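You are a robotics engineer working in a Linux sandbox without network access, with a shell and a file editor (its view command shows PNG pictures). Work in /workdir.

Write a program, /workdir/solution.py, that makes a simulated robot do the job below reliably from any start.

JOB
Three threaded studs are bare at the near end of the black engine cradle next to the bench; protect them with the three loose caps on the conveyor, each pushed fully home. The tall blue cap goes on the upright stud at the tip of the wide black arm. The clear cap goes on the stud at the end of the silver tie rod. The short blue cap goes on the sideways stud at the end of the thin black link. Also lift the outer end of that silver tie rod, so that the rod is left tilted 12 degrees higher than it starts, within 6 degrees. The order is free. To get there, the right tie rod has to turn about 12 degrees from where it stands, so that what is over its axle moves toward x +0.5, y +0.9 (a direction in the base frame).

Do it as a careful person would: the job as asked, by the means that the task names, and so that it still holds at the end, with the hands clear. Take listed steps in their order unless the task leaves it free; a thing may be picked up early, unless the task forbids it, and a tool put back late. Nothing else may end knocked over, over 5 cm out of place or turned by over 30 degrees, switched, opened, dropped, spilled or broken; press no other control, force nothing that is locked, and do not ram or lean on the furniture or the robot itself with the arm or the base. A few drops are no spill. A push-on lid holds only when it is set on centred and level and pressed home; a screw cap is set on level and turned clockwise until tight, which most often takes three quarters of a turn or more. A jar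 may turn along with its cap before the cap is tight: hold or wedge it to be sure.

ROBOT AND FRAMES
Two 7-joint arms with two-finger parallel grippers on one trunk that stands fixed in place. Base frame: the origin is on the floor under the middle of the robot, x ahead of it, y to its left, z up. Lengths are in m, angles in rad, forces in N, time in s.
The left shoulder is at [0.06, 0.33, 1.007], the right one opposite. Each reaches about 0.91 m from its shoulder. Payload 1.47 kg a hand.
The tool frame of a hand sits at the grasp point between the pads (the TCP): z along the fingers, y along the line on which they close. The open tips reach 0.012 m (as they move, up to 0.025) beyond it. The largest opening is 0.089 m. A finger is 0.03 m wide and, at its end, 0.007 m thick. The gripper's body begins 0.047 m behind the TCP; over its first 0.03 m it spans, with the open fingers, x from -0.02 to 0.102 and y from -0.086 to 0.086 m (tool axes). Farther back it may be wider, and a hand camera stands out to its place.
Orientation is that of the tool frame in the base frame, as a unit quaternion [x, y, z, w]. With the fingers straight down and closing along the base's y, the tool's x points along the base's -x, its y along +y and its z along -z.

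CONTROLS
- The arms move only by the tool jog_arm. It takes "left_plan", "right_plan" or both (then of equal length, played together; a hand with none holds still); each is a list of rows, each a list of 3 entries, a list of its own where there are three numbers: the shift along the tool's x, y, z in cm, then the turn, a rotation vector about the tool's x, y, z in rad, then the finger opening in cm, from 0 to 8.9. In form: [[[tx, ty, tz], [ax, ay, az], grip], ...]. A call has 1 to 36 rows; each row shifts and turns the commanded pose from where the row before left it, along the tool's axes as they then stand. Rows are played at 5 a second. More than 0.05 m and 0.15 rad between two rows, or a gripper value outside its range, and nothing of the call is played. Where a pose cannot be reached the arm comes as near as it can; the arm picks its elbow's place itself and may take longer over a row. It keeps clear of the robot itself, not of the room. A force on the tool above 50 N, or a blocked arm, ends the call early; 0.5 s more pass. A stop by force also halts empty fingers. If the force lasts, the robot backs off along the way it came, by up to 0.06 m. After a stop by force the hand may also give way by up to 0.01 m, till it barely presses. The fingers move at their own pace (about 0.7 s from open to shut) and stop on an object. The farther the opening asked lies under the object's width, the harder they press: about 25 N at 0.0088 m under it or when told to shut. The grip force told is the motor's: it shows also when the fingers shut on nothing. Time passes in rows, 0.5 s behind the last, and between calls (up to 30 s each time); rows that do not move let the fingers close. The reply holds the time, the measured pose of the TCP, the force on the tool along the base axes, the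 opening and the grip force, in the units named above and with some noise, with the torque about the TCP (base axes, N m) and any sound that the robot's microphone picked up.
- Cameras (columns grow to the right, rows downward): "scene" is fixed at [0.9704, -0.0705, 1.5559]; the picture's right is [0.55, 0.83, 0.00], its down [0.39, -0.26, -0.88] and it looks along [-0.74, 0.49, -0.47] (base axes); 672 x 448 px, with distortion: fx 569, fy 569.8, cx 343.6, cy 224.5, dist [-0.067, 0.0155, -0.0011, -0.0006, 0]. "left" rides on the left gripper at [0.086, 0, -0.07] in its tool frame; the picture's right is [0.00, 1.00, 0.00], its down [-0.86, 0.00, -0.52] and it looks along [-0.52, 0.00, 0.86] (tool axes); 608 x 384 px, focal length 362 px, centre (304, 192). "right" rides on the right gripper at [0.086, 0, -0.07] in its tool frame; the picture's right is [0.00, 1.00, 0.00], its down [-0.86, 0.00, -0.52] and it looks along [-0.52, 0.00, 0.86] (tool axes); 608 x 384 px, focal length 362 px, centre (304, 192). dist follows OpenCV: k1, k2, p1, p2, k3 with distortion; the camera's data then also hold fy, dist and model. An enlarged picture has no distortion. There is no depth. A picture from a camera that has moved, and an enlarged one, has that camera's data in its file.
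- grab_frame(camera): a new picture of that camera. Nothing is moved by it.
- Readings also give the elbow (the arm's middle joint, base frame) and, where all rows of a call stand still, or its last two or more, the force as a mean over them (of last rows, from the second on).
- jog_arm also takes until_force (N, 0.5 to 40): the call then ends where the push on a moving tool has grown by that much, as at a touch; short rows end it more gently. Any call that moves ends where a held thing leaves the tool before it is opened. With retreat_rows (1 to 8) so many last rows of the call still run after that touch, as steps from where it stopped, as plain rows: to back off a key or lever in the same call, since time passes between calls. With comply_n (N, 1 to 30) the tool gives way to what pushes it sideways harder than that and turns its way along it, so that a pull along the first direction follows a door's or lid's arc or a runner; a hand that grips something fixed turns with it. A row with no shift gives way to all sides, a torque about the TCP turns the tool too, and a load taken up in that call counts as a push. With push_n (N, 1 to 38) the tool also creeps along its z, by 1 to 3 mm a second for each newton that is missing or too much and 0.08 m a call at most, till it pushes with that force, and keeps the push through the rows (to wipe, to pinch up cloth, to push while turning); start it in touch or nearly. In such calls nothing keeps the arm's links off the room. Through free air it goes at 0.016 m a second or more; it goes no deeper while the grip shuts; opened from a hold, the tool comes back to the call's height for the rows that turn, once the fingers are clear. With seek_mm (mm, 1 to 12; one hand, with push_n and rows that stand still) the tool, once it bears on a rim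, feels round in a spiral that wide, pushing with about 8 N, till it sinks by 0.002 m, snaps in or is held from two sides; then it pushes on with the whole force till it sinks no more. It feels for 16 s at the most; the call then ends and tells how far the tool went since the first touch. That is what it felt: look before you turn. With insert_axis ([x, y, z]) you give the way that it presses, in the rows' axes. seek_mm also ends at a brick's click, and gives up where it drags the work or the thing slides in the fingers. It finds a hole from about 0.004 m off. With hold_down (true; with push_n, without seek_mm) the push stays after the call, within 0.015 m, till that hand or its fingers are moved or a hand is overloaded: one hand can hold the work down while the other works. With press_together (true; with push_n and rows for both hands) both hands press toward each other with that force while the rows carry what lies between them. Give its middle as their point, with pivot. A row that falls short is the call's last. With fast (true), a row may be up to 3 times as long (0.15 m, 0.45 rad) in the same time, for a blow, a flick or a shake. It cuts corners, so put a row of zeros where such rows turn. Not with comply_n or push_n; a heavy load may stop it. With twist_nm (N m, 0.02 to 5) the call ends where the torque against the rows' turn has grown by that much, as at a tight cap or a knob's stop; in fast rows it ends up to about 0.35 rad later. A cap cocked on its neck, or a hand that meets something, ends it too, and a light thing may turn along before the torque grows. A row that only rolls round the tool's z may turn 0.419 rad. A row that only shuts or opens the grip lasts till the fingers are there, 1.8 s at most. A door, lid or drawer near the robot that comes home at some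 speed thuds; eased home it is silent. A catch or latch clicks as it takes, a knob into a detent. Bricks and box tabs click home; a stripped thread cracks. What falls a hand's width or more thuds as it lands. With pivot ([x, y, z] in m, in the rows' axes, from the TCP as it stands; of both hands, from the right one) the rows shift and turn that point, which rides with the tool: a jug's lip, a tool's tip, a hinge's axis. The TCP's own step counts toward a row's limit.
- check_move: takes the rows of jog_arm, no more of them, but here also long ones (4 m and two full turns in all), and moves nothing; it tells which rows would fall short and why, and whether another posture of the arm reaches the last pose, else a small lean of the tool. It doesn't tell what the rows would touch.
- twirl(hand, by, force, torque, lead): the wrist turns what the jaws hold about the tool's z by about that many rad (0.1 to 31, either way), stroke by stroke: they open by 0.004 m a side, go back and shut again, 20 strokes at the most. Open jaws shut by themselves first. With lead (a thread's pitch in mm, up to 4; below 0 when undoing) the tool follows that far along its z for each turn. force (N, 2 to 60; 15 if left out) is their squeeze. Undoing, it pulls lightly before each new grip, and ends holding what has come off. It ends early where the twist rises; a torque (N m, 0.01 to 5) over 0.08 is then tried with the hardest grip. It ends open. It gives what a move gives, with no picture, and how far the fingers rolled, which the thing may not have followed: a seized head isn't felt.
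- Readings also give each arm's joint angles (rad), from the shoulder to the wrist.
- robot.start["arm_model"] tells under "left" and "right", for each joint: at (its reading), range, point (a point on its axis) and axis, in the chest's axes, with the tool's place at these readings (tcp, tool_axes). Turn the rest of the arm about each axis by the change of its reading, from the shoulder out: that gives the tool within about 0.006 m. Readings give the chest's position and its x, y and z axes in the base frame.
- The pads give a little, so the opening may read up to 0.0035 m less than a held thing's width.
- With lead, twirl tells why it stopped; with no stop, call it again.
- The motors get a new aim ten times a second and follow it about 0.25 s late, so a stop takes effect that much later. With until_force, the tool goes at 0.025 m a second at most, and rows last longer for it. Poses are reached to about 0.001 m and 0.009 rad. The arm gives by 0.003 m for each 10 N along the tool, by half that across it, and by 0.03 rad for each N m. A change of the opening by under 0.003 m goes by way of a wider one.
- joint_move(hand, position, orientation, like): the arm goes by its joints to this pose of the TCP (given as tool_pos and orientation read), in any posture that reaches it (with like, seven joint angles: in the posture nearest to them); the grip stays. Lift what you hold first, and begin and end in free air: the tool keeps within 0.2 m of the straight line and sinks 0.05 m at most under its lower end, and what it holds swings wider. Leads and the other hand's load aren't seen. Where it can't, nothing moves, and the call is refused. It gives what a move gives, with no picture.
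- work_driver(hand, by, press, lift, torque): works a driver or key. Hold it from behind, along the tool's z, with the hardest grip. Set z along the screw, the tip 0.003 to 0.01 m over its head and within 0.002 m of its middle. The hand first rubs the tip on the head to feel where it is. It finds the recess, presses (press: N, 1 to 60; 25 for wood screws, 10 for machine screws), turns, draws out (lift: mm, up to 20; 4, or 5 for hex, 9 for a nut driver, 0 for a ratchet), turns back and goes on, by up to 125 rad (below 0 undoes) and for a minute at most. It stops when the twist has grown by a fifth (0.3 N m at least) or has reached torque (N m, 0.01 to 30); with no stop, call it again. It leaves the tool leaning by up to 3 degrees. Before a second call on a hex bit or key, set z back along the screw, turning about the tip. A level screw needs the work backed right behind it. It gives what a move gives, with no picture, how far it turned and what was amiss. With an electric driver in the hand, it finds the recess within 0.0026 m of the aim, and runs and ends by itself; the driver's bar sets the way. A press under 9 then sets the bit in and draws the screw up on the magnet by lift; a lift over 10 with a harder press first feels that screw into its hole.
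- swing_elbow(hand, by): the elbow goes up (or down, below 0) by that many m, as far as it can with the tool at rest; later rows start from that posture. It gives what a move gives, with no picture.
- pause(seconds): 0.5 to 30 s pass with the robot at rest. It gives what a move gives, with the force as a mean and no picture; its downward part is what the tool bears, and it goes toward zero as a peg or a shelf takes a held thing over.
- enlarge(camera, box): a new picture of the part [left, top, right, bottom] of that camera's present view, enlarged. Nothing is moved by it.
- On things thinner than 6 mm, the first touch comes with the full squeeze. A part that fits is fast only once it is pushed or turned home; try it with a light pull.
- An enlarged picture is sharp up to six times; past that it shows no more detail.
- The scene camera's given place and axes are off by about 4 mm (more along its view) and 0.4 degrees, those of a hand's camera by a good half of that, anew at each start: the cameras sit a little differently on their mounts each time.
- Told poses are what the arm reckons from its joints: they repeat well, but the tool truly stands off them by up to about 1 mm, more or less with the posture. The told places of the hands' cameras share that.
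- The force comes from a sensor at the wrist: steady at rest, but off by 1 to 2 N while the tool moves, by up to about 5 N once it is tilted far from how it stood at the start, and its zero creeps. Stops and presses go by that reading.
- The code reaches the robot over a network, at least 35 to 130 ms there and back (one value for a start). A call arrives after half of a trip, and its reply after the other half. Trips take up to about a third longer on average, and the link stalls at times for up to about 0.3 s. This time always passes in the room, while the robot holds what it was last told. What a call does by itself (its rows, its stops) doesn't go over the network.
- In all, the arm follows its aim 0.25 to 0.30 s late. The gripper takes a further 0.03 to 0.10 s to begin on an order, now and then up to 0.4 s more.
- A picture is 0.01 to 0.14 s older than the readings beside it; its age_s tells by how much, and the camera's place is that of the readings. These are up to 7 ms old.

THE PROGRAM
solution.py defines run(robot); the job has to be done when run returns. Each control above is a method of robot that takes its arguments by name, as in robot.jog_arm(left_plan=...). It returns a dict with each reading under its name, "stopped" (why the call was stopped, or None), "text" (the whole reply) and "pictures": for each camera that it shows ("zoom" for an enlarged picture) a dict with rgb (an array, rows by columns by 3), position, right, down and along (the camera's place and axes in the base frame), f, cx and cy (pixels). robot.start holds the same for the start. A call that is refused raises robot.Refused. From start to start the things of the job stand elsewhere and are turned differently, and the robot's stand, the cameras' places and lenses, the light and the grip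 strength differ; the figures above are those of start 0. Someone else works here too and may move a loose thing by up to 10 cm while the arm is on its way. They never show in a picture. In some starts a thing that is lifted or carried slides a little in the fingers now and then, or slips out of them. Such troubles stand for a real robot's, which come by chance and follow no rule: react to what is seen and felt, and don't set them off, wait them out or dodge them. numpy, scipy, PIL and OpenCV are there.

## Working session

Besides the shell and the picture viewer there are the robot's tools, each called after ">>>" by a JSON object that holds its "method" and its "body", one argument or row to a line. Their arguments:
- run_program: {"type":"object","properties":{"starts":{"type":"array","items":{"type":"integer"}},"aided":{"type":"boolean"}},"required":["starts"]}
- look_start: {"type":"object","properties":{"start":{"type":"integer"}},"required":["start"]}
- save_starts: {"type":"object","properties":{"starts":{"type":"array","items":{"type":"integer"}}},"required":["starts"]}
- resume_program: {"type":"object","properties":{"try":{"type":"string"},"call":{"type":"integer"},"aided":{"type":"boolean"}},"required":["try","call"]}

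Start 0 reads:
t: 0.0
left_tool_pos: [0.1861, 0.2605, 1.3504]
left_orientation: [0.001, 1.0, -0.001, 0.001]
left_ft_force: [0.0, 0.0, 0.0]
left_wrist_torque: [0.0, 0.0, 0.0]
left_gripper_width: 0.0888
left_grip_force: 0.1
left_joint angles: [0.932, -0.527, -0.131, 1.225, -0.101, 2.435, -2.402]
left_elbow: [0.004, 0.4161, 1.2859]
right_tool_pos: [0.318, 0.0402, 1.2563]
right_orientation: [0.0, 1.0, 0.0, -0.001]
right_ft_force: [0.0, 0.0, 0.0]
right_wrist_torque: [0.0, 0.0, 0.0]
right_gripper_width: 0.0888
right_grip_force: 0.0
right_joint angles: [0.96, 0.159, 0.002, 0.976, 0.0, 2.007, -2.178]
right_elbow: [0.116, -0.2499, 1.288]
chest position: [0.0001, -0.0, 1.007]
chest axes: [[1.0, 0.0, 0.0], [0.0, 1.0, 0.0], [0.0, 0.0, 1.0]]
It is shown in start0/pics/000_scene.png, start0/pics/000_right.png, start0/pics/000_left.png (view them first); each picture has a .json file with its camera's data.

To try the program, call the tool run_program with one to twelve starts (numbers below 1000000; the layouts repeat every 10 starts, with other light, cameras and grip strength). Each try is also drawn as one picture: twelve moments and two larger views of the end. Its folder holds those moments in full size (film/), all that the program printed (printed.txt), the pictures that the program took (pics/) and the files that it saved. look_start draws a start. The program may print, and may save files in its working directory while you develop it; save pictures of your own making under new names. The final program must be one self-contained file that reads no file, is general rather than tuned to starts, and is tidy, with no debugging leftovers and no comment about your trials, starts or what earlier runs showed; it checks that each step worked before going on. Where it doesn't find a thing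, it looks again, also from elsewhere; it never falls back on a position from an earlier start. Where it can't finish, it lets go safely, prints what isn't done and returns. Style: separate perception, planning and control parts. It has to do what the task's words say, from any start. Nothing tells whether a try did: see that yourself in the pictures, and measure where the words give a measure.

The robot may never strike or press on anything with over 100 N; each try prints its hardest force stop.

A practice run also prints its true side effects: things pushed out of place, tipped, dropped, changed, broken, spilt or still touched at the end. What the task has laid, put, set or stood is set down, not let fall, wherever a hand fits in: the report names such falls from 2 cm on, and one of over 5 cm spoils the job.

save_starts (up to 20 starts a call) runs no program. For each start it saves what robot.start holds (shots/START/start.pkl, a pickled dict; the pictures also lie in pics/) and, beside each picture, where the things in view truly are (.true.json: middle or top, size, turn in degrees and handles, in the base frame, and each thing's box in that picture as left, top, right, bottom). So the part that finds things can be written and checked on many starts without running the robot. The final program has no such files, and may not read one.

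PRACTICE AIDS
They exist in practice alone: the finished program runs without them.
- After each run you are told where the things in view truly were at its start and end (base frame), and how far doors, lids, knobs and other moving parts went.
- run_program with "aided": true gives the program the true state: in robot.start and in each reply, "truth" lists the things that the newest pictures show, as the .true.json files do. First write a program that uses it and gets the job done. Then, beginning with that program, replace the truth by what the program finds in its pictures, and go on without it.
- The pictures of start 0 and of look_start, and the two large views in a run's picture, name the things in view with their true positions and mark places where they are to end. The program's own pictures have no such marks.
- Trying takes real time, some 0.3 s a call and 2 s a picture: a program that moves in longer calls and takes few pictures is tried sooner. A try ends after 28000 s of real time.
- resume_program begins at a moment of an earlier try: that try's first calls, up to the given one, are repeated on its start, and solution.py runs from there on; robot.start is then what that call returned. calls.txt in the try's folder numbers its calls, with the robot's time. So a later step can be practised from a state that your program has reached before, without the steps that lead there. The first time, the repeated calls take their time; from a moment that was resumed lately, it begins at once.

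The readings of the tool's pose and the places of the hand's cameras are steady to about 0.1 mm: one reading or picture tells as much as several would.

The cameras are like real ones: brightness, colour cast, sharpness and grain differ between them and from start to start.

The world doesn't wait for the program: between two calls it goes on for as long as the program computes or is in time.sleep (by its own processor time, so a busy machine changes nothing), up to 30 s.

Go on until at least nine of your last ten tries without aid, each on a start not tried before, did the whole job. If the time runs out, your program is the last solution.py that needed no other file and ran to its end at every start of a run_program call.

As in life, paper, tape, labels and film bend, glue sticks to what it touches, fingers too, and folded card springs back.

```bash
cd /workdir; ls -laR . | head -50; for f in start0/pics/*.json; do echo $f; cat $f; echo; done; nproc; free -g; python3 -c "import cv2, scipy, numpy; print(cv2.__version__, scipy.__version__, numpy.__version__)"; pip list 2>/dev/null
```

```text
.:
total 16
drwxr-xr-x  4 agent agent 4096 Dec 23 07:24 .
drwxr-xr-x 22 root  root  4096 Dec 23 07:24 ..
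drwxr-xr-x  2 agent agent 4096 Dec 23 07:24 pics
drwxr-xr-x  3 agent agent 4096 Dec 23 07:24 start0

./pics:
total 8
drwxr-xr-x 2 agent agent 4096 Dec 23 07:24 .
drwxr-xr-x 4 agent agent 4096 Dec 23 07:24 ..

./start0:
total 12
drwxr-xr-x 3 agent agent 4096 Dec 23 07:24 .
drwxr-xr-x 4 agent agent 4096 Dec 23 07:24 ..
drwxr-xr-x 2 agent agent 4096 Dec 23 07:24 pics

./start0/pics:
total 1136
drwxr-xr-x 2 agent agent   4096 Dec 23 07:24 .
drwxr-xr-x 3 agent agent   4096 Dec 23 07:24 ..
-rw-r--r-- 1 agent agent    197 Jan  1  1970 000_left.json
-rw-r--r-- 1 agent agent 365155 Jan  1  1970 000_left.png
-rw-r--r-- 1 agent agent    191 Jan  1  1970 000_right.json
-rw-r--r-- 1 agent agent 260689 Jan  1  1970 000_right.png
-rw-r--r-- 1 agent agent    276 Jan  1  1970 000_scene.json
-rw-r--r-- 1 agent agent 508002 Jan  1  1970 000_scene.png
start0/pics/000_left.json
{"position": [0.1011, 0.2611, 1.4213], "right": [0.0012, 1.0, -0.0018], "down": [0.8552, -0.0001, 0.5185], "along": [0.5185, -0.0021, -0.8552], "f": 361.8, "cx": 304.0, "cy": 192.0, "age_s": 0.033}
start0/pics/000_right.json
{"position": [0.2324, 0.0407, 1.326], "right": [0.0009, 1.0, -0.0002], "down": [0.856, -0.0008, 0.517], "along": [0.517, -0.0006, -0.856], "f": 361.8, "cx": 304.0, "cy": 192.0, "age_s": 0.03}
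start0/pics/000_scene.json
{"position": [0.9704, -0.0705, 1.5559], "right": [0.5513, 0.8343, 0.0], "down": [0.3932, -0.2598, -0.882], "along": [-0.7358, 0.4862, -0.4713], "f": 569.0, "cx": 343.6, "cy": 224.5, "fy": 569.8, "dist": [-0.067, 0.0155, -0.0011, -0.0006, 0], "model": "radial", "age_s": 0.014}
2
               total        used        free      shared  buff/cache   available
Mem:               3           0           3           0           0           3
Swap:              0           0           0
4.12.0 1.16.1 2.3.5
```

View /workdir/start0/pics/000_scene.png

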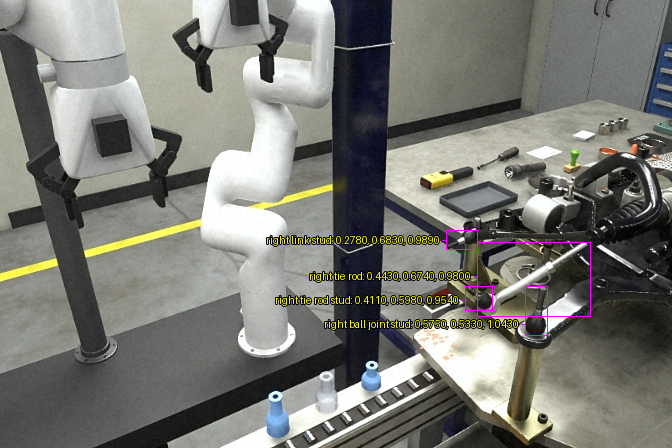

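View /workdir/start0/pics/000_right.png

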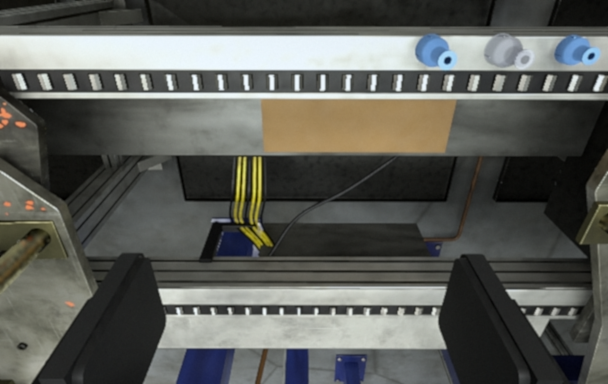

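View /workdir/start0/pics/000_left.png

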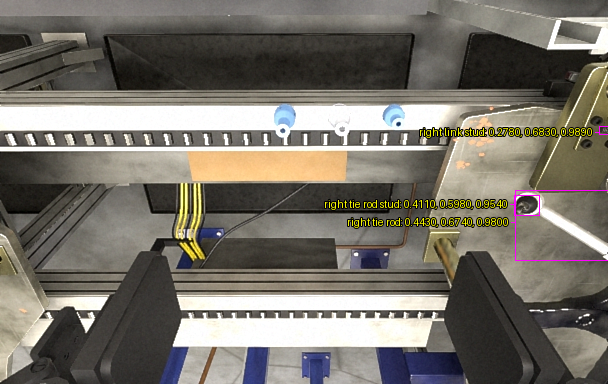

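>>> {"method": "save_starts", "body": {
  "starts": [0,1,2,3,4,5,6,7,8,9,10,11,12,13,14,15,16,17,18,19]
}}

```text
shots/0: start.pkl, pics/000_scene.true.json, pics/000_right.true.json, pics/000_left.true.json
shots/1: start.pkl, pics/000_scene.true.json, pics/000_right.true.json, pics/000_left.true.json
shots/2: start.pkl, pics/000_scene.true.json, pics/000_right.true.json, pics/000_left.true.json
shots/3: start.pkl, pics/000_scene.true.json, pics/000_right.true.json, pics/000_left.true.json
shots/4: start.pkl, pics/000_scene.true.json, pics/000_right.true.json, pics/000_left.true.json
shots/5: start.pkl, pics/000_scene.true.json, pics/000_right.true.json, pics/000_left.true.json
shots/6: start.pkl, pics/000_scene.true.json, pics/000_right.true.json, pics/000_left.true.json
shots/7: start.pkl, pics/000_scene.true.json, pics/000_right.true.json, pics/000_left.true.json
shots/8: start.pkl, pics/000_scene.true.json, pics/000_right.true.json, pics/000_left.true.json
shots/9: start.pkl, pics/000_scene.true.json, pics/000_right.true.json, pics/000_left.true.json
shots/10: start.pkl, pics/000_scene.true.json, pics/000_right.true.json, pics/000_left.true.json
shots/11: start.pkl, pics/000_scene.true.json, pics/000_right.true.json, pics/000_left.true.json
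shots/12: start.pkl, pics/000_scene.true.json, pics/000_right.true.json, pics/000_left.true.json
shots/13: start.pkl, pics/000_scene.true.json, pics/000_right.true.json, pics/000_left.true.json
shots/14: start.pkl, pics/000_scene.true.json, pics/000_right.true.json, pics/000_left.true.json
shots/15: start.pkl, pics/000_scene.true.json, pics/000_right.true.json, pics/000_left.true.json
shots/16: start.pkl, pics/000_scene.true.json, pics/000_right.true.json, pics/000_left.true.json
shots/17: start.pkl, pics/000_scene.true.json, pics/000_right.true.json, pics/000_left.true.json
shots/18: start.pkl, pics/000_scene.true.json, pics/000_right.true.json, pics/000_left.true.json
shots/19: start.pkl, pics/000_scene.true.json, pics/000_right.true.json, pics/000_left.true.json
```

>>> {"method": "look_start", "body": {
  "start": 1
}}

```text
t: 0.0
left_tool_pos: [0.3618, 0.439, 1.2569]
left_orientation: [0.0, 1.0, 0.0, 0.0]
left_ft_force: [0.0, 0.0, 0.0]
left_wrist_torque: [0.0, 0.0, 0.0]
left_gripper_width: 0.0889
left_grip_force: 0.0
left_joint angles: [-0.855, -0.349, 0.339, 1.497, 0.124, 1.97, 2.655]
left_elbow: [0.0378, 0.2781, 1.299]
right_tool_pos: [0.3151, 0.0577, 1.2568]
right_orientation: [0.0, 1.0, 0.001, -0.001]
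right_ft_force: [0.0, 0.0, 0.0]
right_wrist_torque: [0.0, 0.0, 0.0]
right_gripper_width: 0.0889
right_grip_force: 0.0
right_joint angles: [0.906, 0.225, 0.113, 0.881, -0.026, 2.035, -2.136]
right_elbow: [0.1271, -0.2348, 1.281]
chest position: [-0.0, -0.0001, 1.0069]
chest axes: [[1.0, 0.0, 0.0], [0.0, 1.0, 0.0], [0.0, 0.0, 1.0]]
pictures: runs/002_start1/pics/000_scene.png, runs/002_start1/pics/000_right.png, runs/002_start1/pics/000_left.png
```

```bash
cd /workdir; ls shots/0 shots/0/pics; for f in shots/0/pics/*.true.json; do echo $f; cat $f; echo; done; python3 -c "
import pickle
d=pickle.load(open('shots/0/start.pkl','rb'))
for k,v in d.items():
    if k=='pictures':
        for c,p in v.items(): print(c,{a:(b if a!='rgb' else b.shape) for a,b in p.items()})
    else: print(k,repr(v))
"
```

```text
shots/0:
pics
start.pkl

shots/0/pics:
000_left.json
000_left.png
000_left.true.json
000_right.json
000_right.png
000_right.true.json
000_scene.json
000_scene.png
000_scene.true.json
shots/0/pics/000_left.true.json
{"time_s": 0.0, "things": [{"name": "right ball joint stud", "centre": [0.575, 0.533, 1.043], "moves": "turns", "axis": [0.0, 0.0, 1.0], "pivot": [0.575, 0.533, 1.027], "now": -0.0, "shut_open": [-180.0, 180.0]}, {"name": "right tie rod stud", "centre": [0.411, 0.598, 0.954], "moves": "turns", "axis": [-0.21, -0.7, 0.69], "pivot": [0.414, 0.607, 0.945], "now": 0.0, "shut_open": [-180.0, 180.0], "box": [514, 195, 539, 215]}, {"name": "right link stud", "centre": [0.278, 0.683, 0.989], "moves": "turns", "axis": [-0.08, -0.98, -0.16], "pivot": [0.279, 0.696, 0.991], "now": 0.0, "shut_open": [-180.0, 180.0], "box": [599, 126, 608, 134]}, {"name": "right tie rod", "centre": [0.443, 0.674, 0.98], "moves": "turns", "axis": [-0.88, 0.48, 0.0], "pivot": [0.505, 0.795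, 1.077], "now": -0.1, "shut_open": [0.0, 20.0], "box": [515, 190, 608, 260]}]}
shots/0/pics/000_right.true.json
{"time_s": 0.0, "things": [{"name": "right ball joint stud", "centre": [0.575, 0.533, 1.043], "moves": "turns", "axis": [0.0, 0.0, 1.0], "pivot": [0.575, 0.533, 1.027], "now": -0.0, "shut_open": [-180.0, 180.0]}, {"name": "right tie rod stud", "centre": [0.411, 0.598, 0.954], "moves": "turns", "axis": [-0.21, -0.7, 0.69], "pivot": [0.414, 0.607, 0.945], "now": 0.0, "shut_open": [-180.0, 180.0]}, {"name": "right link stud", "centre": [0.278, 0.683, 0.989], "moves": "turns", "axis": [-0.08, -0.98, -0.16], "pivot": [0.279, 0.696, 0.991], "now": 0.0, "shut_open": [-180.0, 180.0]}, {"name": "right tie rod", "centre": [0.443, 0.674, 0.98], "moves": "turns", "axis": [-0.88, 0.48, 0.0], "pivot": [0.505, 0.795, 1.077], "now": -0.1, "shut_open": [0.0, 20.0]}]}
shots/0/pics/000_scene.true.json
{"time_s": 0.0, "things": [{"name": "right ball joint stud", "centre": [0.575, 0.533, 1.043], "moves": "turns", "axis": [0.0, 0.0, 1.0], "pivot": [0.575, 0.533, 1.027], "now": -0.0, "shut_open": [-180.0, 180.0], "box": [525, 286, 547, 335]}, {"name": "right tie rod stud", "centre": [0.411, 0.598, 0.954], "moves": "turns", "axis": [-0.21, -0.7, 0.69], "pivot": [0.414, 0.607, 0.945], "now": 0.0, "shut_open": [-180.0, 180.0], "box": [465, 286, 492, 310]}, {"name": "right link stud", "centre": [0.278, 0.683, 0.989], "moves": "turns", "axis": [-0.08, -0.98, -0.16], "pivot": [0.279, 0.696, 0.991], "now": 0.0, "shut_open": [-180.0, 180.0], "box": [446, 230, 477, 249]}, {"name": "right tie rod", "centre": [0.443, 0.674, 0.98], "moves": "turns", "axis": [-0.88, 0.48, 0.0], "pivot": [0.505, 0.795, 1.077], "now": -0.1, "shut_open": [0.0, 20.0], "box": [477, 242, 590, 316]}]}
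stopped None
text 't: 0.0\nleft_tool_pos: [0.1861, 0.2605, 1.3504]\nleft_orientation: [0.001, 1.0, -0.001, 0.001]\nleft_ft_force: [0.0, 0.0, 0.0]\nleft_wrist_torque: [0.0, 0.0, 0.0]\nleft_gripper_width: 0.0888\nleft_grip_force: 0.1\nleft_joint angles: [0.932, -0.527, -0.131, 1.225, -0.101, 2.435, -2.402]\nleft_elbow: [0.004, 0.4161, 1.2859]\nright_tool_pos: [0.318, 0.0402, 1.2563]\nright_orientation: [0.0, 1.0, 0.0, -0.001]\nright_ft_force: [0.0, 0.0, 0.0]\nright_wrist_torque: [0.0, 0.0, 0.0]\nright_gripper_width: 0.0888\nright_grip_force: 0.0\nright_joint angles: [0.96, 0.159, 0.002, 0.976, 0.0, 2.007, -2.178]\nright_elbow: [0.116, -0.2499, 1.288]\nchest position: [0.0001, -0.0, 1.007]\nchest axes: [[1.0, 0.0, 0.0], [0.0, 1.0, 0.0], [0.0, 0.0, 1.0]]'
t 0.0
left_tool_pos [0.1861, 0.2605, 1.3504]
left_orientation [0.001, 1.0, -0.001, 0.001]
left_ft_force [0.0, 0.0, 0.0]
left_wrist_torque [0.0, 0.0, 0.0]
left_gripper_width 0.0888
left_grip_force 0.1
left_joint angles [0.932, -0.527, -0.131, 1.225, -0.101, 2.435, -2.402]
left_elbow [0.004, 0.4161, 1.2859]
right_tool_pos [0.318, 0.0402, 1.2563]
right_orientation [0.0, 1.0, 0.0, -0.001]
right_ft_force [0.0, 0.0, 0.0]
right_wrist_torque [0.0, 0.0, 0.0]
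right_gripper_width 0.0888
right_grip_force 0.0
right_joint angles [0.96, 0.159, 0.002, 0.976, 0.0, 2.007, -2.178]
right_elbow [0.116, -0.2499, 1.288]
chest position [0.0001, -0.0, 1.007]
chest axes [[1.0, 0.0, 0.0], [0.0, 1.0, 0.0], [0.0, 0.0, 1.0]]
scene {'position': array([ 0.9704, -0.0705,  1.5559]), 'right': array([0.5513, 0.8343, 0.    ]), 'down': array([ 0.3932, -0.2598, -0.882 ]), 'along': array([-0.7358,  0.4862, -0.4713]), 'f': 569.0, 'cx': 343.6, 'cy': 224.5, 'fy': 569.8, 'dist': array([-0.067 ,  0.0155, -0.0011, -0.0006,  0.    ]), 'model': 'radial', 'age_s': 0.014, 'rgb': (448, 672, 3)}
right {'position': array([0.2324, 0.0407, 1.326 ]), 'right': array([ 9.e-04,  1.e+00, -2.e-04]), 'down': array([ 8.56e-01, -8.00e-04,  5.17e-01]), 'along': array([ 5.17e-01, -6.00e-04, -8.56e-01]), 'f': 361.8, 'cx': 304.0, 'cy': 192.0, 'age_s': 0.03, 'rgb': (384, 608, 3)}
left {'position': array([0.1011, 0.2611, 1.4213]), 'right': array([ 0.0012,  1.    , -0.0018]), 'down': array([ 8.552e-01, -1.000e-04,  5.185e-01]), 'along': array([ 0.5185, -0.0021, -0.8552]), 'f': 361.8, 'cx': 304.0, 'cy': 192.0, 'age_s': 0.033, 'rgb': (384, 608, 3)}
arm_model {'left': {'at': [0.93131, -0.52779, -0.13125, 1.22557, -0.10071, 2.43561, -2.40175], 'range': [[-3.05433, 3.05433], [-2.02458, 2.05949], [-3.05433, 3.05433], [-0.05236, 3.15905], [-3.05433, 3.05433], [-1.65806, 3.10669], [-3.05433, 3.05433]], 'point': [[0.06, 0.33, 0.0], [0.06, 0.33, 0.0], [-0.0281, 0.4484, 0.2531], [0.0043, 0.4164, 0.2793], [0.1299, 0.3124, 0.5903], [0.1299, 0.3124, 0.5903], [0.1861, 0.2609, 0.4934]], 'axis': [[0.0, 0.0, -1.0], [0.8024, 0.5967, 0.0], [0.3006, -0.4042, -0.8639], [0.7281, 0.6823, -0.0659], [-0.478, 0.4365, -0.7622], [0.675, 0.7378, -0.0008], [-0.0009, 0.0018, 1.0]], 'slides': [False, False, False, False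, False, False, False], 'tcp': [0.1862, 0.2606, 0.3436], 'tool_axes': [[-1.0, 0.0011, -0.0009], [0.0011, 1.0, -0.0018], [0.0009, -0.0018, -1.0]]}, 'right': {'at': [0.95958, 0.1583, 0.00227, 0.97616, 0.00052, 2.00783, -2.17887], 'range': [[-3.05433, 3.05433], [-2.02458, 2.05949], [-3.05433, 3.05433], [-0.05236, 3.15905], [-3.05433, 3.05433], [-1.65806, 3.10669], [-3.05433, 3.05433]], 'point': [[0.06, -0.33, 0.0], [0.06, -0.33, 0.0], [0.0865, -0.2922, 0.2893], [0.1162, -0.2497, 0.2811], [0.2751, -0.022, 0.496], [0.2751, -0.022, 0.496], [0.3184, 0.0404, 0.399]], 'axis': [[0.0, 0.0, 1.0], [-0.8189, 0.5739, 0.0], [0.0905, 0.1291, 0.9875], [-0.8202, 0.5721, 0.0003], [0.5187, 0.7433, 0.4226], [-0.8203, 0.5719, 0.0008], [-0.0011, -0.0002, -1.0]], 'slides': [False, False, False, False, False, False, False], 'tcp': [0.3183, 0.0403, 0.2492], 'tool_axes': [[-1.0, 0.0007, 0.0011], [0.0007, 1.0, -0.0002], [-0.0011, -0.0002, -1.0]]}}
```

View /workdir/runs/002_start1/pics/000_scene.png

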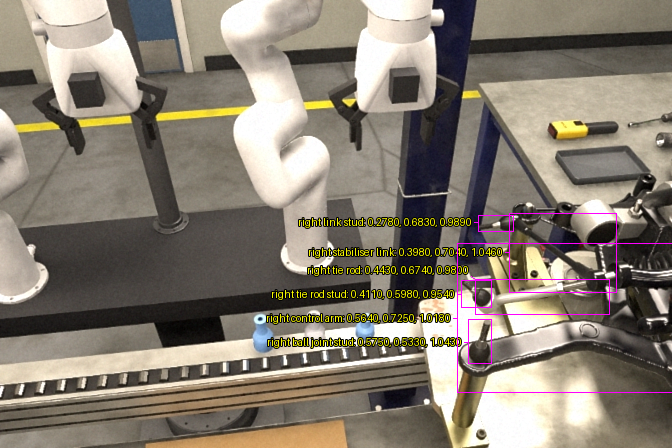

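View /workdir/runs/002_start1/pics/000_left.png

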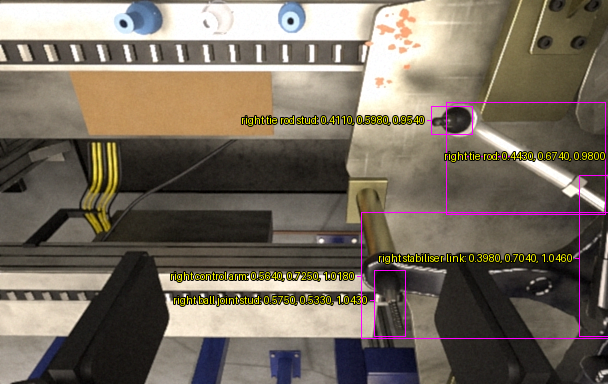

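```bash
cd /workdir; python3 -c "
import json,pickle
for s in range(20):
    d=pickle.load(open(f'shots/{s}/start.pkl','rb'))
    print(s,d['left_tool_pos'],d['left_orientation'],d['right_tool_pos'],d['chest position'],d['pictures']['scene']['position'],d['pictures']['scene']['f'], d['pictures']['left']['f'])
    seen={}
    for c in ['scene','left','right']:
        t=json.load(open(f'shots/{s}/pics/000_{c}.true.json'))
        for th in t['things']:
            seen[th['name']]=th
    for n,th in seen.items():
        print('   ',n,{k:v for k,v in th.items() if k not in('name','box','moves','shut_open')})
"
python3 -c "
import cv2,numpy as np
for c in ['scene','left','right']:
    ims=[cv2.imread(f'/workdir/shots/{s}/pics/000_{c}.png') for s in range(12)]
    m=np.vstack([np.hstack(ims[i*3:i*3+3]) for i in range(4)])
    cv2.imwrite(f'/workdir/pics/m_{c}.png',m)
"
```

```text
0 [0.1861, 0.2605, 1.3504] [0.001, 1.0, -0.001, 0.001] [0.318, 0.0402, 1.2563] [0.0001, -0.0, 1.007] [ 0.9704 -0.0705  1.5559] 569.0 361.8
    right ball joint stud {'centre': [0.575, 0.533, 1.043], 'axis': [0.0, 0.0, 1.0], 'pivot': [0.575, 0.533, 1.027], 'now': -0.0}
    right tie rod stud {'centre': [0.411, 0.598, 0.954], 'axis': [-0.21, -0.7, 0.69], 'pivot': [0.414, 0.607, 0.945], 'now': 0.0}
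    right link stud {'centre': [0.278, 0.683, 0.989], 'axis': [-0.08, -0.98, -0.16], 'pivot': [0.279, 0.696, 0.991], 'now': 0.0}
    right tie rod {'centre': [0.443, 0.674, 0.98], 'axis': [-0.88, 0.48, 0.0], 'pivot': [0.505, 0.795, 1.077], 'now': -0.1}
1 [0.3618, 0.439, 1.2569] [0.0, 1.0, 0.0, 0.0] [0.3151, 0.0577, 1.2568] [-0.0, -0.0001, 1.0069] [1.0088 0.2763 1.6852] 569.0 361.8
    right ball joint stud {'centre': [0.575, 0.533, 1.043], 'axis': [0.0, 0.0, 1.0], 'pivot': [0.575, 0.533, 1.027], 'now': -0.0}
    right tie rod stud {'centre': [0.411, 0.598, 0.954], 'axis': [-0.21, -0.7, 0.69], 'pivot': [0.414, 0.607, 0.945], 'now': 0.0}
    right link stud {'centre': [0.278, 0.683, 0.989], 'axis': [-0.08, -0.98, -0.16], 'pivot': [0.279, 0.696, 0.991], 'now': 0.0}
    right tie rod {'centre': [0.443, 0.674, 0.98], 'axis': [-0.88, 0.48, 0.0], 'pivot': [0.505, 0.795, 1.077], 'now': -0.1}
    right stabiliser link {'centre': [0.398, 0.704, 1.046], 'handles': [[0.408, 0.699, 1.05]], 'axis': [0.0, 1.0, 0.0], 'pivot': [0.537, 0.702, 1.109], 'now': -0.0}
    right control arm {'centre': [0.564, 0.725, 1.018], 'handles': [[0.575, 0.618, 1.028]], 'axis': [-1.0, 0.0, 0.0], 'pivot': [0.55, 0.813, 1.022], 'now': -0.1}
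2 [0.1863, 0.7101, 1.2573] [0.001, 1.0, 0.0, 0.001] [0.315, 0.0592, 1.2566] [0.0001, 0.0002, 1.007] [0.9169 0.6334 1.7559] 569.0 361.8
    right ball joint stud {'centre': [0.575, 0.533, 1.043], 'axis': [0.0, 0.0, 1.0], 'pivot': [0.575, 0.533, 1.027], 'now': -0.0}
    right tie rod stud {'centre': [0.411, 0.598, 0.954], 'axis': [-0.21, -0.7, 0.69], 'pivot': [0.414, 0.607, 0.945], 'now': 0.0}
    right link stud {'centre': [0.278, 0.683, 0.989], 'axis': [-0.08, -0.98, -0.16], 'pivot': [0.279, 0.696, 0.991], 'now': 0.0}
    right tie rod {'centre': [0.443, 0.674, 0.98], 'axis': [-0.88, 0.48, 0.0], 'pivot': [0.505, 0.794, 1.077], 'now': -0.1}
    sheet clip lever {'centre': [-0.003, 0.674, 1.341], 'handles': [[-0.003, 0.678, 1.361]], 'axis': [1.0, 0.0, 0.0], 'pivot': [-0.003, 0.67, 1.335], 'now': -0.0}
    right stabiliser link {'centre': [0.398, 0.704, 1.046], 'handles': [[0.408, 0.699, 1.05]], 'axis': [0.0, 1.0, 0.0], 'pivot': [0.537, 0.702, 1.109], 'now': -0.0}
    right control arm {'centre': [0.564, 0.725, 1.018], 'handles': [[0.575, 0.618, 1.028]], 'axis': [-1.0, 0.0, 0.0], 'pivot': [0.55, 0.813, 1.022], 'now': -0.1}
3 [0.3195, 0.4489, 1.2569] [0.0, 1.0, -0.001, 0.0] [0.3193, 0.027, 1.2566] [0.0, -0.0001, 1.007] [ 1.2102 -0.1242  1.8413] 569.0 361.8
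    right ball joint stud {'centre': [0.575, 0.533, 1.043], 'axis': [0.0, 0.0, 1.0], 'pivot': [0.575, 0.533, 1.027], 'now': -0.0}
    right tie rod stud {'centre': [0.411, 0.598, 0.954], 'axis': [-0.21, -0.7, 0.69], 'pivot': [0.414, 0.607, 0.945], 'now': 0.0}
    right link stud {'centre': [0.278, 0.683, 0.989], 'axis': [-0.08, -0.98, -0.16], 'pivot': [0.279, 0.696, 0.991], 'now': 0.0}
    right tie rod {'centre': [0.443, 0.674, 0.98], 'axis': [-0.88, 0.48, 0.0], 'pivot': [0.505, 0.795, 1.077], 'now': -0.1}
    right stabiliser link {'centre': [0.398, 0.704, 1.046], 'handles': [[0.408, 0.699, 1.05]], 'axis': [0.0, 1.0, 0.0], 'pivot': [0.537, 0.702, 1.109], 'now': -0.0}
    right control arm {'centre': [0.564, 0.725, 1.018], 'handles': [[0.575, 0.618, 1.028]], 'axis': [-1.0, 0.0, 0.0], 'pivot': [0.55, 0.813, 1.022], 'now': -0.1}
4 [0.1863, 0.71, 1.2571] [0.0, 1.0, 0.0, 0.0] [0.3202, 0.0052, 1.2565] [-0.0002, -0.0001, 1.0069] [1.0335 0.5951 1.6547] 569.0 361.8
    right ball joint stud {'centre': [0.575, 0.533, 1.043], 'axis': [0.0, 0.0, 1.0], 'pivot': [0.575, 0.533, 1.027], 'now': -0.0}
    right tie rod stud {'centre': [0.411, 0.598, 0.954], 'axis': [-0.21, -0.7, 0.69], 'pivot': [0.414, 0.607, 0.945], 'now': 0.0}
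    right link stud {'centre': [0.278, 0.683, 0.989], 'axis': [-0.08, -0.98, -0.16], 'pivot': [0.279, 0.696, 0.991], 'now': 0.0}
    right tie rod {'centre': [0.443, 0.674, 0.98], 'axis': [-0.88, 0.48, 0.0], 'pivot': [0.505, 0.794, 1.077], 'now': -0.1}
    sheet clip lever {'centre': [-0.003, 0.674, 1.341], 'handles': [[-0.003, 0.678, 1.361]], 'axis': [1.0, 0.0, 0.0], 'pivot': [-0.003, 0.67, 1.335], 'now': -0.0}
    right stabiliser link {'centre': [0.398, 0.704, 1.046], 'handles': [[0.408, 0.699, 1.05]], 'axis': [0.0, 1.0, 0.0], 'pivot': [0.537, 0.702, 1.109], 'now': -0.0}
    right control arm {'centre': [0.564, 0.725, 1.018], 'handles': [[0.575, 0.618, 1.028]], 'axis': [-1.0, 0.0, 0.0], 'pivot': [0.55, 0.813, 1.022], 'now': -0.1}
5 [0.1866, 0.7099, 1.2569] [0.0, 1.0, 0.0, 0.0] [0.3195, 0.0226, 1.2572] [-0.0002, -0.0, 1.007] [1.0809 0.2105 1.6143] 569.0 361.8
    right ball joint stud {'centre': [0.575, 0.533, 1.043], 'axis': [0.0, 0.0, 1.0], 'pivot': [0.575, 0.533, 1.027], 'now': -0.0}
    right tie rod stud {'centre': [0.411, 0.598, 0.954], 'axis': [-0.21, -0.7, 0.69], 'pivot': [0.414, 0.607, 0.945], 'now': 0.0}
    right link stud {'centre': [0.278, 0.683, 0.989], 'axis': [-0.08, -0.98, -0.16], 'pivot': [0.279, 0.696, 0.991], 'now': 0.0}
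    right tie rod {'centre': [0.443, 0.674, 0.98], 'axis': [-0.88, 0.48, 0.0], 'pivot': [0.505, 0.794, 1.077], 'now': -0.1}
    sheet clip lever {'centre': [-0.003, 0.674, 1.341], 'handles': [[-0.003, 0.678, 1.361]], 'axis': [1.0, 0.0, 0.0], 'pivot': [-0.003, 0.67, 1.335], 'now': -0.0}
    right stabiliser link {'centre': [0.398, 0.704, 1.046], 'handles': [[0.408, 0.699, 1.05]], 'axis': [0.0, 1.0, 0.0], 'pivot': [0.537, 0.702, 1.109], 'now': -0.0}
    right control arm {'centre': [0.564, 0.725, 1.018], 'handles': [[0.575, 0.618, 1.028]], 'axis': [-1.0, 0.0, 0.0], 'pivot': [0.55, 0.813, 1.022], 'now': -0.1}
6 [0.3664, 0.3911, 1.2805] [0.0, 1.0, 0.0, 0.0] [0.3158, 0.0489, 1.2569] [0.0, -0.0, 1.0071] [ 0.8462 -0.2355  1.5714] 567.7 361.8
    right ball joint stud {'centre': [0.575, 0.483, 1.043], 'axis': [0.0, 0.0, 1.0], 'pivot': [0.575, 0.483, 1.027], 'now': -0.0}
    right tie rod stud {'centre': [0.411, 0.548, 0.954], 'axis': [-0.21, -0.7, 0.69], 'pivot': [0.414, 0.557, 0.945], 'now': 0.0}
    right link stud {'centre': [0.278, 0.633, 0.989], 'axis': [-0.08, -0.98, -0.16], 'pivot': [0.279, 0.646, 0.991], 'now': 0.0}
    right tie rod {'centre': [0.443, 0.624, 0.98], 'axis': [-0.88, 0.48, 0.0], 'pivot': [0.505, 0.744, 1.077], 'now': -0.1}
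    right stabiliser link {'centre': [0.398, 0.654, 1.046], 'handles': [[0.408, 0.649, 1.05]], 'axis': [0.0, 1.0, 0.0], 'pivot': [0.537, 0.652, 1.109], 'now': -0.0}
    right control arm {'centre': [0.564, 0.675, 1.018], 'handles': [[0.575, 0.568, 1.028]], 'axis': [-1.0, 0.0, 0.0], 'pivot': [0.55, 0.763, 1.022], 'now': -0.1}
7 [0.3092, 0.3441, 1.2568] [0.001, 1.0, -0.001, 0.0] [0.3195, 0.0299, 1.257] [-0.0002, 0.0003, 1.0069] [0.9298 0.3801 1.7599] 569.0 361.8
    right ball joint stud {'centre': [0.575, 0.483, 1.043], 'axis': [0.0, 0.0, 1.0], 'pivot': [0.575, 0.483, 1.027], 'now': -0.0}
    right tie rod stud {'centre': [0.411, 0.548, 0.954], 'axis': [-0.21, -0.7, 0.69], 'pivot': [0.414, 0.557, 0.945], 'now': 0.0}
    right link stud {'centre': [0.278, 0.633, 0.989], 'axis': [-0.08, -0.98, -0.16], 'pivot': [0.279, 0.646, 0.991], 'now': 0.0}
    right tie rod {'centre': [0.443, 0.624, 0.98], 'axis': [-0.88, 0.48, 0.0], 'pivot': [0.505, 0.744, 1.077], 'now': -0.1}
    right stabiliser link {'centre': [0.398, 0.654, 1.046], 'handles': [[0.408, 0.649, 1.05]], 'axis': [0.0, 1.0, 0.0], 'pivot': [0.537, 0.652, 1.109], 'now': -0.0}
8 [0.1868, 0.2593, 1.341] [0.002, 1.0, 0.0, -0.003] [0.3175, 0.0396, 1.2564] [0.0001, -0.0001, 1.0069] [0.9878 0.7451 1.5556] 522.0 361.8
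    right ball joint stud {'centre': [0.575, 0.533, 1.043], 'axis': [0.0, 0.0, 1.0], 'pivot': [0.575, 0.533, 1.027], 'now': -0.0}
    right tie rod stud {'centre': [0.411, 0.598, 0.954], 'axis': [-0.21, -0.7, 0.69], 'pivot': [0.414, 0.607, 0.945], 'now': 0.0}
    right link stud {'centre': [0.278, 0.683, 0.989], 'axis': [-0.08, -0.98, -0.16], 'pivot': [0.279, 0.696, 0.991], 'now': 0.0}
    right tie rod {'centre': [0.443, 0.674, 0.98], 'axis': [-0.88, 0.48, 0.0], 'pivot': [0.505, 0.795, 1.077], 'now': -0.1}
9 [0.1868, 0.7099, 1.2569] [0.001, 1.0, 0.0, -0.001] [0.3181, 0.0417, 1.2565] [0.0, -0.0001, 1.007] [1.1123 0.5026 1.569 ] 569.0 361.8
    right ball joint stud {'centre': [0.575, 0.533, 1.043], 'axis': [0.0, 0.0, 1.0], 'pivot': [0.575, 0.533, 1.027], 'now': -0.0}
    right tie rod stud {'centre': [0.411, 0.598, 0.954], 'axis': [-0.21, -0.7, 0.69], 'pivot': [0.414, 0.607, 0.945], 'now': 0.0}
    right link stud {'centre': [0.278, 0.683, 0.989], 'axis': [-0.08, -0.98, -0.16], 'pivot': [0.279, 0.696, 0.991], 'now': 0.0}
    right tie rod {'centre': [0.443, 0.674, 0.98], 'axis': [-0.88, 0.48, 0.0], 'pivot': [0.505, 0.795, 1.077], 'now': -0.1}
    sheet clip lever {'centre': [-0.003, 0.674, 1.341], 'handles': [[-0.003, 0.678, 1.361]], 'axis': [1.0, 0.0, 0.0], 'pivot': [-0.003, 0.67, 1.335], 'now': -0.0}
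    right stabiliser link {'centre': [0.398, 0.704, 1.046], 'handles': [[0.408, 0.699, 1.05]], 'axis': [0.0, 1.0, 0.0], 'pivot': [0.537, 0.702, 1.109], 'now': -0.0}
    right control arm {'centre': [0.564, 0.725, 1.018], 'handles': [[0.575, 0.618, 1.028]], 'axis': [-1.0, 0.0, 0.0], 'pivot': [0.55, 0.813, 1.022], 'now': -0.1}
10 [0.2898, 0.3598, 1.257] [-0.001, 1.0, 0.0, 0.0] [0.3196, 0.0212, 1.2566] [-0.0, 0.0001, 1.0069] [0.9319 0.2036 1.7502] 569.0 361.8
    right ball joint stud {'centre': [0.575, 0.533, 1.043], 'axis': [0.0, 0.0, 1.0], 'pivot': [0.575, 0.533, 1.027], 'now': -0.0}
    right tie rod stud {'centre': [0.411, 0.598, 0.954], 'axis': [-0.21, -0.7, 0.69], 'pivot': [0.414, 0.607, 0.945], 'now': 0.0}
    right link stud {'centre': [0.278, 0.683, 0.989], 'axis': [-0.08, -0.98, -0.16], 'pivot': [0.279, 0.696, 0.991], 'now': 0.0}
    right tie rod {'centre': [0.443, 0.674, 0.98], 'axis': [-0.88, 0.48, 0.0], 'pivot': [0.505, 0.794, 1.077], 'now': -0.1}
    right stabiliser link {'centre': [0.398, 0.704, 1.046], 'handles': [[0.408, 0.699, 1.05]], 'axis': [0.0, 1.0, 0.0], 'pivot': [0.537, 0.702, 1.109], 'now': -0.0}
11 [0.3917, 0.4282, 1.2571] [0.0, 1.0, 0.0, 0.0] [0.32, 0.0146, 1.2568] [0.0, 0.0001, 1.0069] [0.9037 0.6536 1.7141] 559.0 361.8
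    right ball joint stud {'centre': [0.575, 0.533, 1.043], 'axis': [0.0, 0.0, 1.0], 'pivot': [0.575, 0.533, 1.027], 'now': -0.0}
    right tie rod stud {'centre': [0.411, 0.598, 0.954], 'axis': [-0.21, -0.7, 0.69], 'pivot': [0.414, 0.607, 0.945], 'now': 0.0}
    right link stud {'centre': [0.278, 0.683, 0.989], 'axis': [-0.08, -0.98, -0.16], 'pivot': [0.279, 0.696, 0.991], 'now': 0.0}
    right tie rod {'centre': [0.443, 0.674, 0.98], 'axis': [-0.88, 0.48, 0.0], 'pivot': [0.505, 0.794, 1.077], 'now': -0.1}
    right stabiliser link {'centre': [0.398, 0.704, 1.046], 'handles': [[0.408, 0.699, 1.05]], 'axis': [0.0, 1.0, 0.0], 'pivot': [0.537, 0.702, 1.109], 'now': -0.0}
    right control arm {'centre': [0.564, 0.725, 1.018], 'handles': [[0.575, 0.618, 1.028]], 'axis': [-1.0, 0.0, 0.0], 'pivot': [0.55, 0.813, 1.022], 'now': -0.1}
12 [0.2975, 0.3545, 1.2567] [0.001, 1.0, 0.0, 0.001] [0.3203, 0.0037, 1.2568] [0.0001, -0.0001, 1.007] [0.9444 0.0322 1.666 ] 544.1 361.8
    right ball joint stud {'centre': [0.575, 0.533, 1.043], 'axis': [0.0, 0.0, 1.0], 'pivot': [0.575, 0.533, 1.027], 'now': -0.0}
    right tie rod stud {'centre': [0.411, 0.598, 0.954], 'axis': [-0.21, -0.7, 0.69], 'pivot': [0.414, 0.607, 0.945], 'now': 0.0}
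    right link stud {'centre': [0.278, 0.683, 0.989], 'axis': [-0.08, -0.98, -0.16], 'pivot': [0.279, 0.696, 0.991], 'now': 0.0}
    right tie rod {'centre': [0.443, 0.674, 0.98], 'axis': [-0.88, 0.48, 0.0], 'pivot': [0.505, 0.794, 1.077], 'now': -0.1}
    right stabiliser link {'centre': [0.398, 0.704, 1.046], 'handles': [[0.408, 0.699, 1.05]], 'axis': [0.0, 1.0, 0.0], 'pivot': [0.537, 0.702, 1.109], 'now': -0.0}
13 [0.3378, 0.427, 1.2568] [0.0, 1.0, 0.0, 0.0] [0.3201, 0.0086, 1.2566] [0.0001, 0.0, 1.0068] [0.9154 0.1109 1.7322] 543.5 361.8
    right ball joint stud {'centre': [0.575, 0.533, 1.043], 'axis': [0.0, 0.0, 1.0], 'pivot': [0.575, 0.533, 1.027], 'now': -0.0}
    right tie rod stud {'centre': [0.411, 0.598, 0.954], 'axis': [-0.21, -0.7, 0.69], 'pivot': [0.414, 0.607, 0.945], 'now': 0.0}
    right link stud {'centre': [0.278, 0.683, 0.989], 'axis': [-0.08, -0.98, -0.16], 'pivot': [0.279, 0.696, 0.991], 'now': 0.0}
    right tie rod {'centre': [0.443, 0.674, 0.98], 'axis': [-0.88, 0.48, 0.0], 'pivot': [0.505, 0.794, 1.077], 'now': -0.1}
    right stabiliser link {'centre': [0.398, 0.704, 1.046], 'handles': [[0.408, 0.699, 1.05]], 'axis': [0.0, 1.0, 0.0], 'pivot': [0.537, 0.702, 1.109], 'now': -0.0}
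    right control arm {'centre': [0.564, 0.725, 1.018], 'handles': [[0.575, 0.618, 1.028]], 'axis': [-1.0, 0.0, 0.0], 'pivot': [0.55, 0.813, 1.022], 'now': -0.1}
14 [0.175, 0.2686, 1.3163] [-0.001, 1.0, 0.0, 0.0] [0.3151, 0.0585, 1.2568] [-0.0, 0.0001, 1.007] [0.678  0.9522 1.6334] 452.5 361.8
    right ball joint stud {'centre': [0.575, 0.533, 1.043], 'axis': [0.0, 0.0, 1.0], 'pivot': [0.575, 0.533, 1.027], 'now': -0.0}
    right tie rod stud {'centre': [0.411, 0.598, 0.954], 'axis': [-0.21, -0.7, 0.69], 'pivot': [0.414, 0.607, 0.945], 'now': 0.0}
    right link stud {'centre': [0.278, 0.683, 0.989], 'axis': [-0.08, -0.98, -0.16], 'pivot': [0.279, 0.696, 0.991], 'now': 0.0}
    right tie rod {'centre': [0.443, 0.674, 0.98], 'axis': [-0.88, 0.48, 0.0], 'pivot': [0.505, 0.795, 1.077], 'now': -0.1}
    sheet clip lever {'centre': [-0.003, 0.674, 1.341], 'handles': [[-0.003, 0.678, 1.361]], 'axis': [1.0, 0.0, 0.0], 'pivot': [-0.003, 0.67, 1.335], 'now': -0.0}
15 [0.3516, 0.3985, 1.2874] [0.0, 1.0, 0.0, 0.0] [0.3199, 0.0168, 1.2574] [0.0, -0.0001, 1.0071] [ 0.7935 -0.1737  1.6438] 568.1 361.8
    right ball joint stud {'centre': [0.575, 0.533, 1.043], 'axis': [0.0, 0.0, 1.0], 'pivot': [0.575, 0.533, 1.027], 'now': -0.0}
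    right tie rod stud {'centre': [0.411, 0.598, 0.954], 'axis': [-0.21, -0.7, 0.69], 'pivot': [0.414, 0.607, 0.945], 'now': 0.0}
    right link stud {'centre': [0.278, 0.683, 0.989], 'axis': [-0.08, -0.98, -0.16], 'pivot': [0.279, 0.696, 0.991], 'now': 0.0}
    right tie rod {'centre': [0.443, 0.674, 0.98], 'axis': [-0.88, 0.48, 0.0], 'pivot': [0.505, 0.794, 1.077], 'now': -0.1}
    right stabiliser link {'centre': [0.398, 0.704, 1.046], 'handles': [[0.408, 0.699, 1.05]], 'axis': [0.0, 1.0, 0.0], 'pivot': [0.537, 0.702, 1.109], 'now': -0.0}
16 [0.1866, 0.71, 1.2809] [0.0, 1.0, 0.0, 0.001] [0.3157, 0.0533, 1.2565] [0.0002, 0.0002, 1.0073] [ 1.0107 -0.0628  1.6023] 569.0 361.8
    right ball joint stud {'centre': [0.575, 0.483, 1.043], 'axis': [0.0, 0.0, 1.0], 'pivot': [0.575, 0.483, 1.027], 'now': -0.0}
    right tie rod stud {'centre': [0.411, 0.548, 0.954], 'axis': [-0.21, -0.7, 0.69], 'pivot': [0.414, 0.557, 0.945], 'now': 0.0}
    right link stud {'centre': [0.278, 0.633, 0.989], 'axis': [-0.08, -0.98, -0.16], 'pivot': [0.279, 0.646, 0.991], 'now': 0.0}
    right tie rod {'centre': [0.443, 0.624, 0.98], 'axis': [-0.88, 0.48, 0.0], 'pivot': [0.505, 0.745, 1.077], 'now': -0.1}
    right stabiliser link {'centre': [0.398, 0.654, 1.046], 'handles': [[0.408, 0.649, 1.05]], 'axis': [0.0, 1.0, 0.0], 'pivot': [0.537, 0.652, 1.109], 'now': -0.0}
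    flange nut {'centre': [0.433, 0.995, 1.14], 'size': [0.019, 0.016, 0.008], 'yaw': -90.0, 'tilt': 4, 'foot_top_z': [1.135, 1.145]}
17 [0.3356, 0.3895, 1.2572] [0.0, 1.0, 0.001, 0.0] [0.3196, 0.015, 1.2566] [0.0001, -0.0, 1.0068] [1.1791 0.2955 2.0109] 569.0 361.8
    right ball joint stud {'centre': [0.575, 0.483, 1.043], 'axis': [0.0, 0.0, 1.0], 'pivot': [0.575, 0.483, 1.027], 'now': -0.0}
    right tie rod stud {'centre': [0.411, 0.548, 0.954], 'axis': [-0.21, -0.7, 0.69], 'pivot': [0.414, 0.557, 0.945], 'now': 0.0}
    right link stud {'centre': [0.278, 0.633, 0.989], 'axis': [-0.08, -0.98, -0.16], 'pivot': [0.279, 0.646, 0.991], 'now': 0.0}
    right tie rod {'centre': [0.443, 0.624, 0.98], 'axis': [-0.88, 0.48, 0.0], 'pivot': [0.505, 0.745, 1.077], 'now': -0.1}
    right stabiliser link {'centre': [0.398, 0.654, 1.046], 'handles': [[0.408, 0.649, 1.05]], 'axis': [0.0, 1.0, 0.0], 'pivot': [0.537, 0.652, 1.109], 'now': -0.0}
    sheet clip lever {'centre': [-0.003, 0.624, 1.341], 'handles': [[-0.003, 0.628, 1.361]], 'axis': [1.0, 0.0, 0.0], 'pivot': [-0.003, 0.62, 1.335], 'now': -0.0}
    right control arm {'centre': [0.564, 0.675, 1.018], 'handles': [[0.575, 0.568, 1.028]], 'axis': [-1.0, 0.0, 0.0], 'pivot': [0.55, 0.763, 1.022], 'now': -0.1}
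18 [0.1863, 0.7103, 1.2566] [0.0, 1.0, 0.0, 0.0] [0.3165, 0.0496, 1.2572] [0.0001, -0.0, 1.007] [1.0317 0.2129 1.6806] 569.0 361.8
    right ball joint stud {'centre': [0.575, 0.533, 1.043], 'axis': [0.0, 0.0, 1.0], 'pivot': [0.575, 0.533, 1.027], 'now': -0.0}
    right tie rod stud {'centre': [0.411, 0.598, 0.954], 'axis': [-0.21, -0.7, 0.69], 'pivot': [0.414, 0.607, 0.945], 'now': 0.0}
    right link stud {'centre': [0.278, 0.683, 0.989], 'axis': [-0.08, -0.98, -0.16], 'pivot': [0.279, 0.696, 0.991], 'now': 0.0}
    right tie rod {'centre': [0.443, 0.674, 0.98], 'axis': [-0.88, 0.48, 0.0], 'pivot': [0.505, 0.795, 1.077], 'now': -0.1}
    sheet clip lever {'centre': [-0.003, 0.674, 1.341], 'handles': [[-0.003, 0.678, 1.361]], 'axis': [1.0, 0.0, 0.0], 'pivot': [-0.003, 0.67, 1.335], 'now': -0.0}
    right stabiliser link {'centre': [0.398, 0.704, 1.046], 'handles': [[0.408, 0.699, 1.05]], 'axis': [0.0, 1.0, 0.0], 'pivot': [0.537, 0.702, 1.109], 'now': -0.0}
    right control arm {'centre': [0.564, 0.725, 1.018], 'handles': [[0.575, 0.618, 1.028]], 'axis': [-1.0, 0.0, 0.0], 'pivot': [0.55, 0.813, 1.022], 'now': -0.1}
19 [0.1861, 0.71, 1.2565] [0.0, 1.0, -0.001, 0.0] [0.3167, 0.049, 1.2568] [0.0001, -0.0002, 1.0068] [0.812  0.1214 1.8436] 569.0 361.8
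    right ball joint stud {'centre': [0.575, 0.533, 1.043], 'axis': [0.0, 0.0, 1.0], 'pivot': [0.575, 0.533, 1.027], 'now': -0.0}
    right tie rod stud {'centre': [0.411, 0.598, 0.954], 'axis': [-0.21, -0.7, 0.69], 'pivot': [0.414, 0.607, 0.945], 'now': 0.0}
    right link stud {'centre': [0.278, 0.683, 0.989], 'axis': [-0.08, -0.98, -0.16], 'pivot': [0.279, 0.696, 0.991], 'now': 0.0}
    right tie rod {'centre': [0.443, 0.674, 0.98], 'axis': [-0.88, 0.48, 0.0], 'pivot': [0.505, 0.795, 1.077], 'now': -0.1}
    right stabiliser link {'centre': [0.398, 0.704, 1.046], 'handles': [[0.408, 0.699, 1.05]], 'axis': [0.0, 1.0, 0.0], 'pivot': [0.537, 0.702, 1.109], 'now': -0.0}
    flange nut {'centre': [0.433, 1.045, 1.14], 'size': [0.019, 0.016, 0.008], 'yaw': -90.0, 'tilt': 4, 'foot_top_z': [1.135, 1.145]}
    right control arm {'centre': [0.564, 0.725, 1.018], 'handles': [[0.575, 0.618, 1.028]], 'axis': [-1.0, 0.0, 0.0], 'pivot': [0.55, 0.813, 1.022], 'now': -0.1}
```

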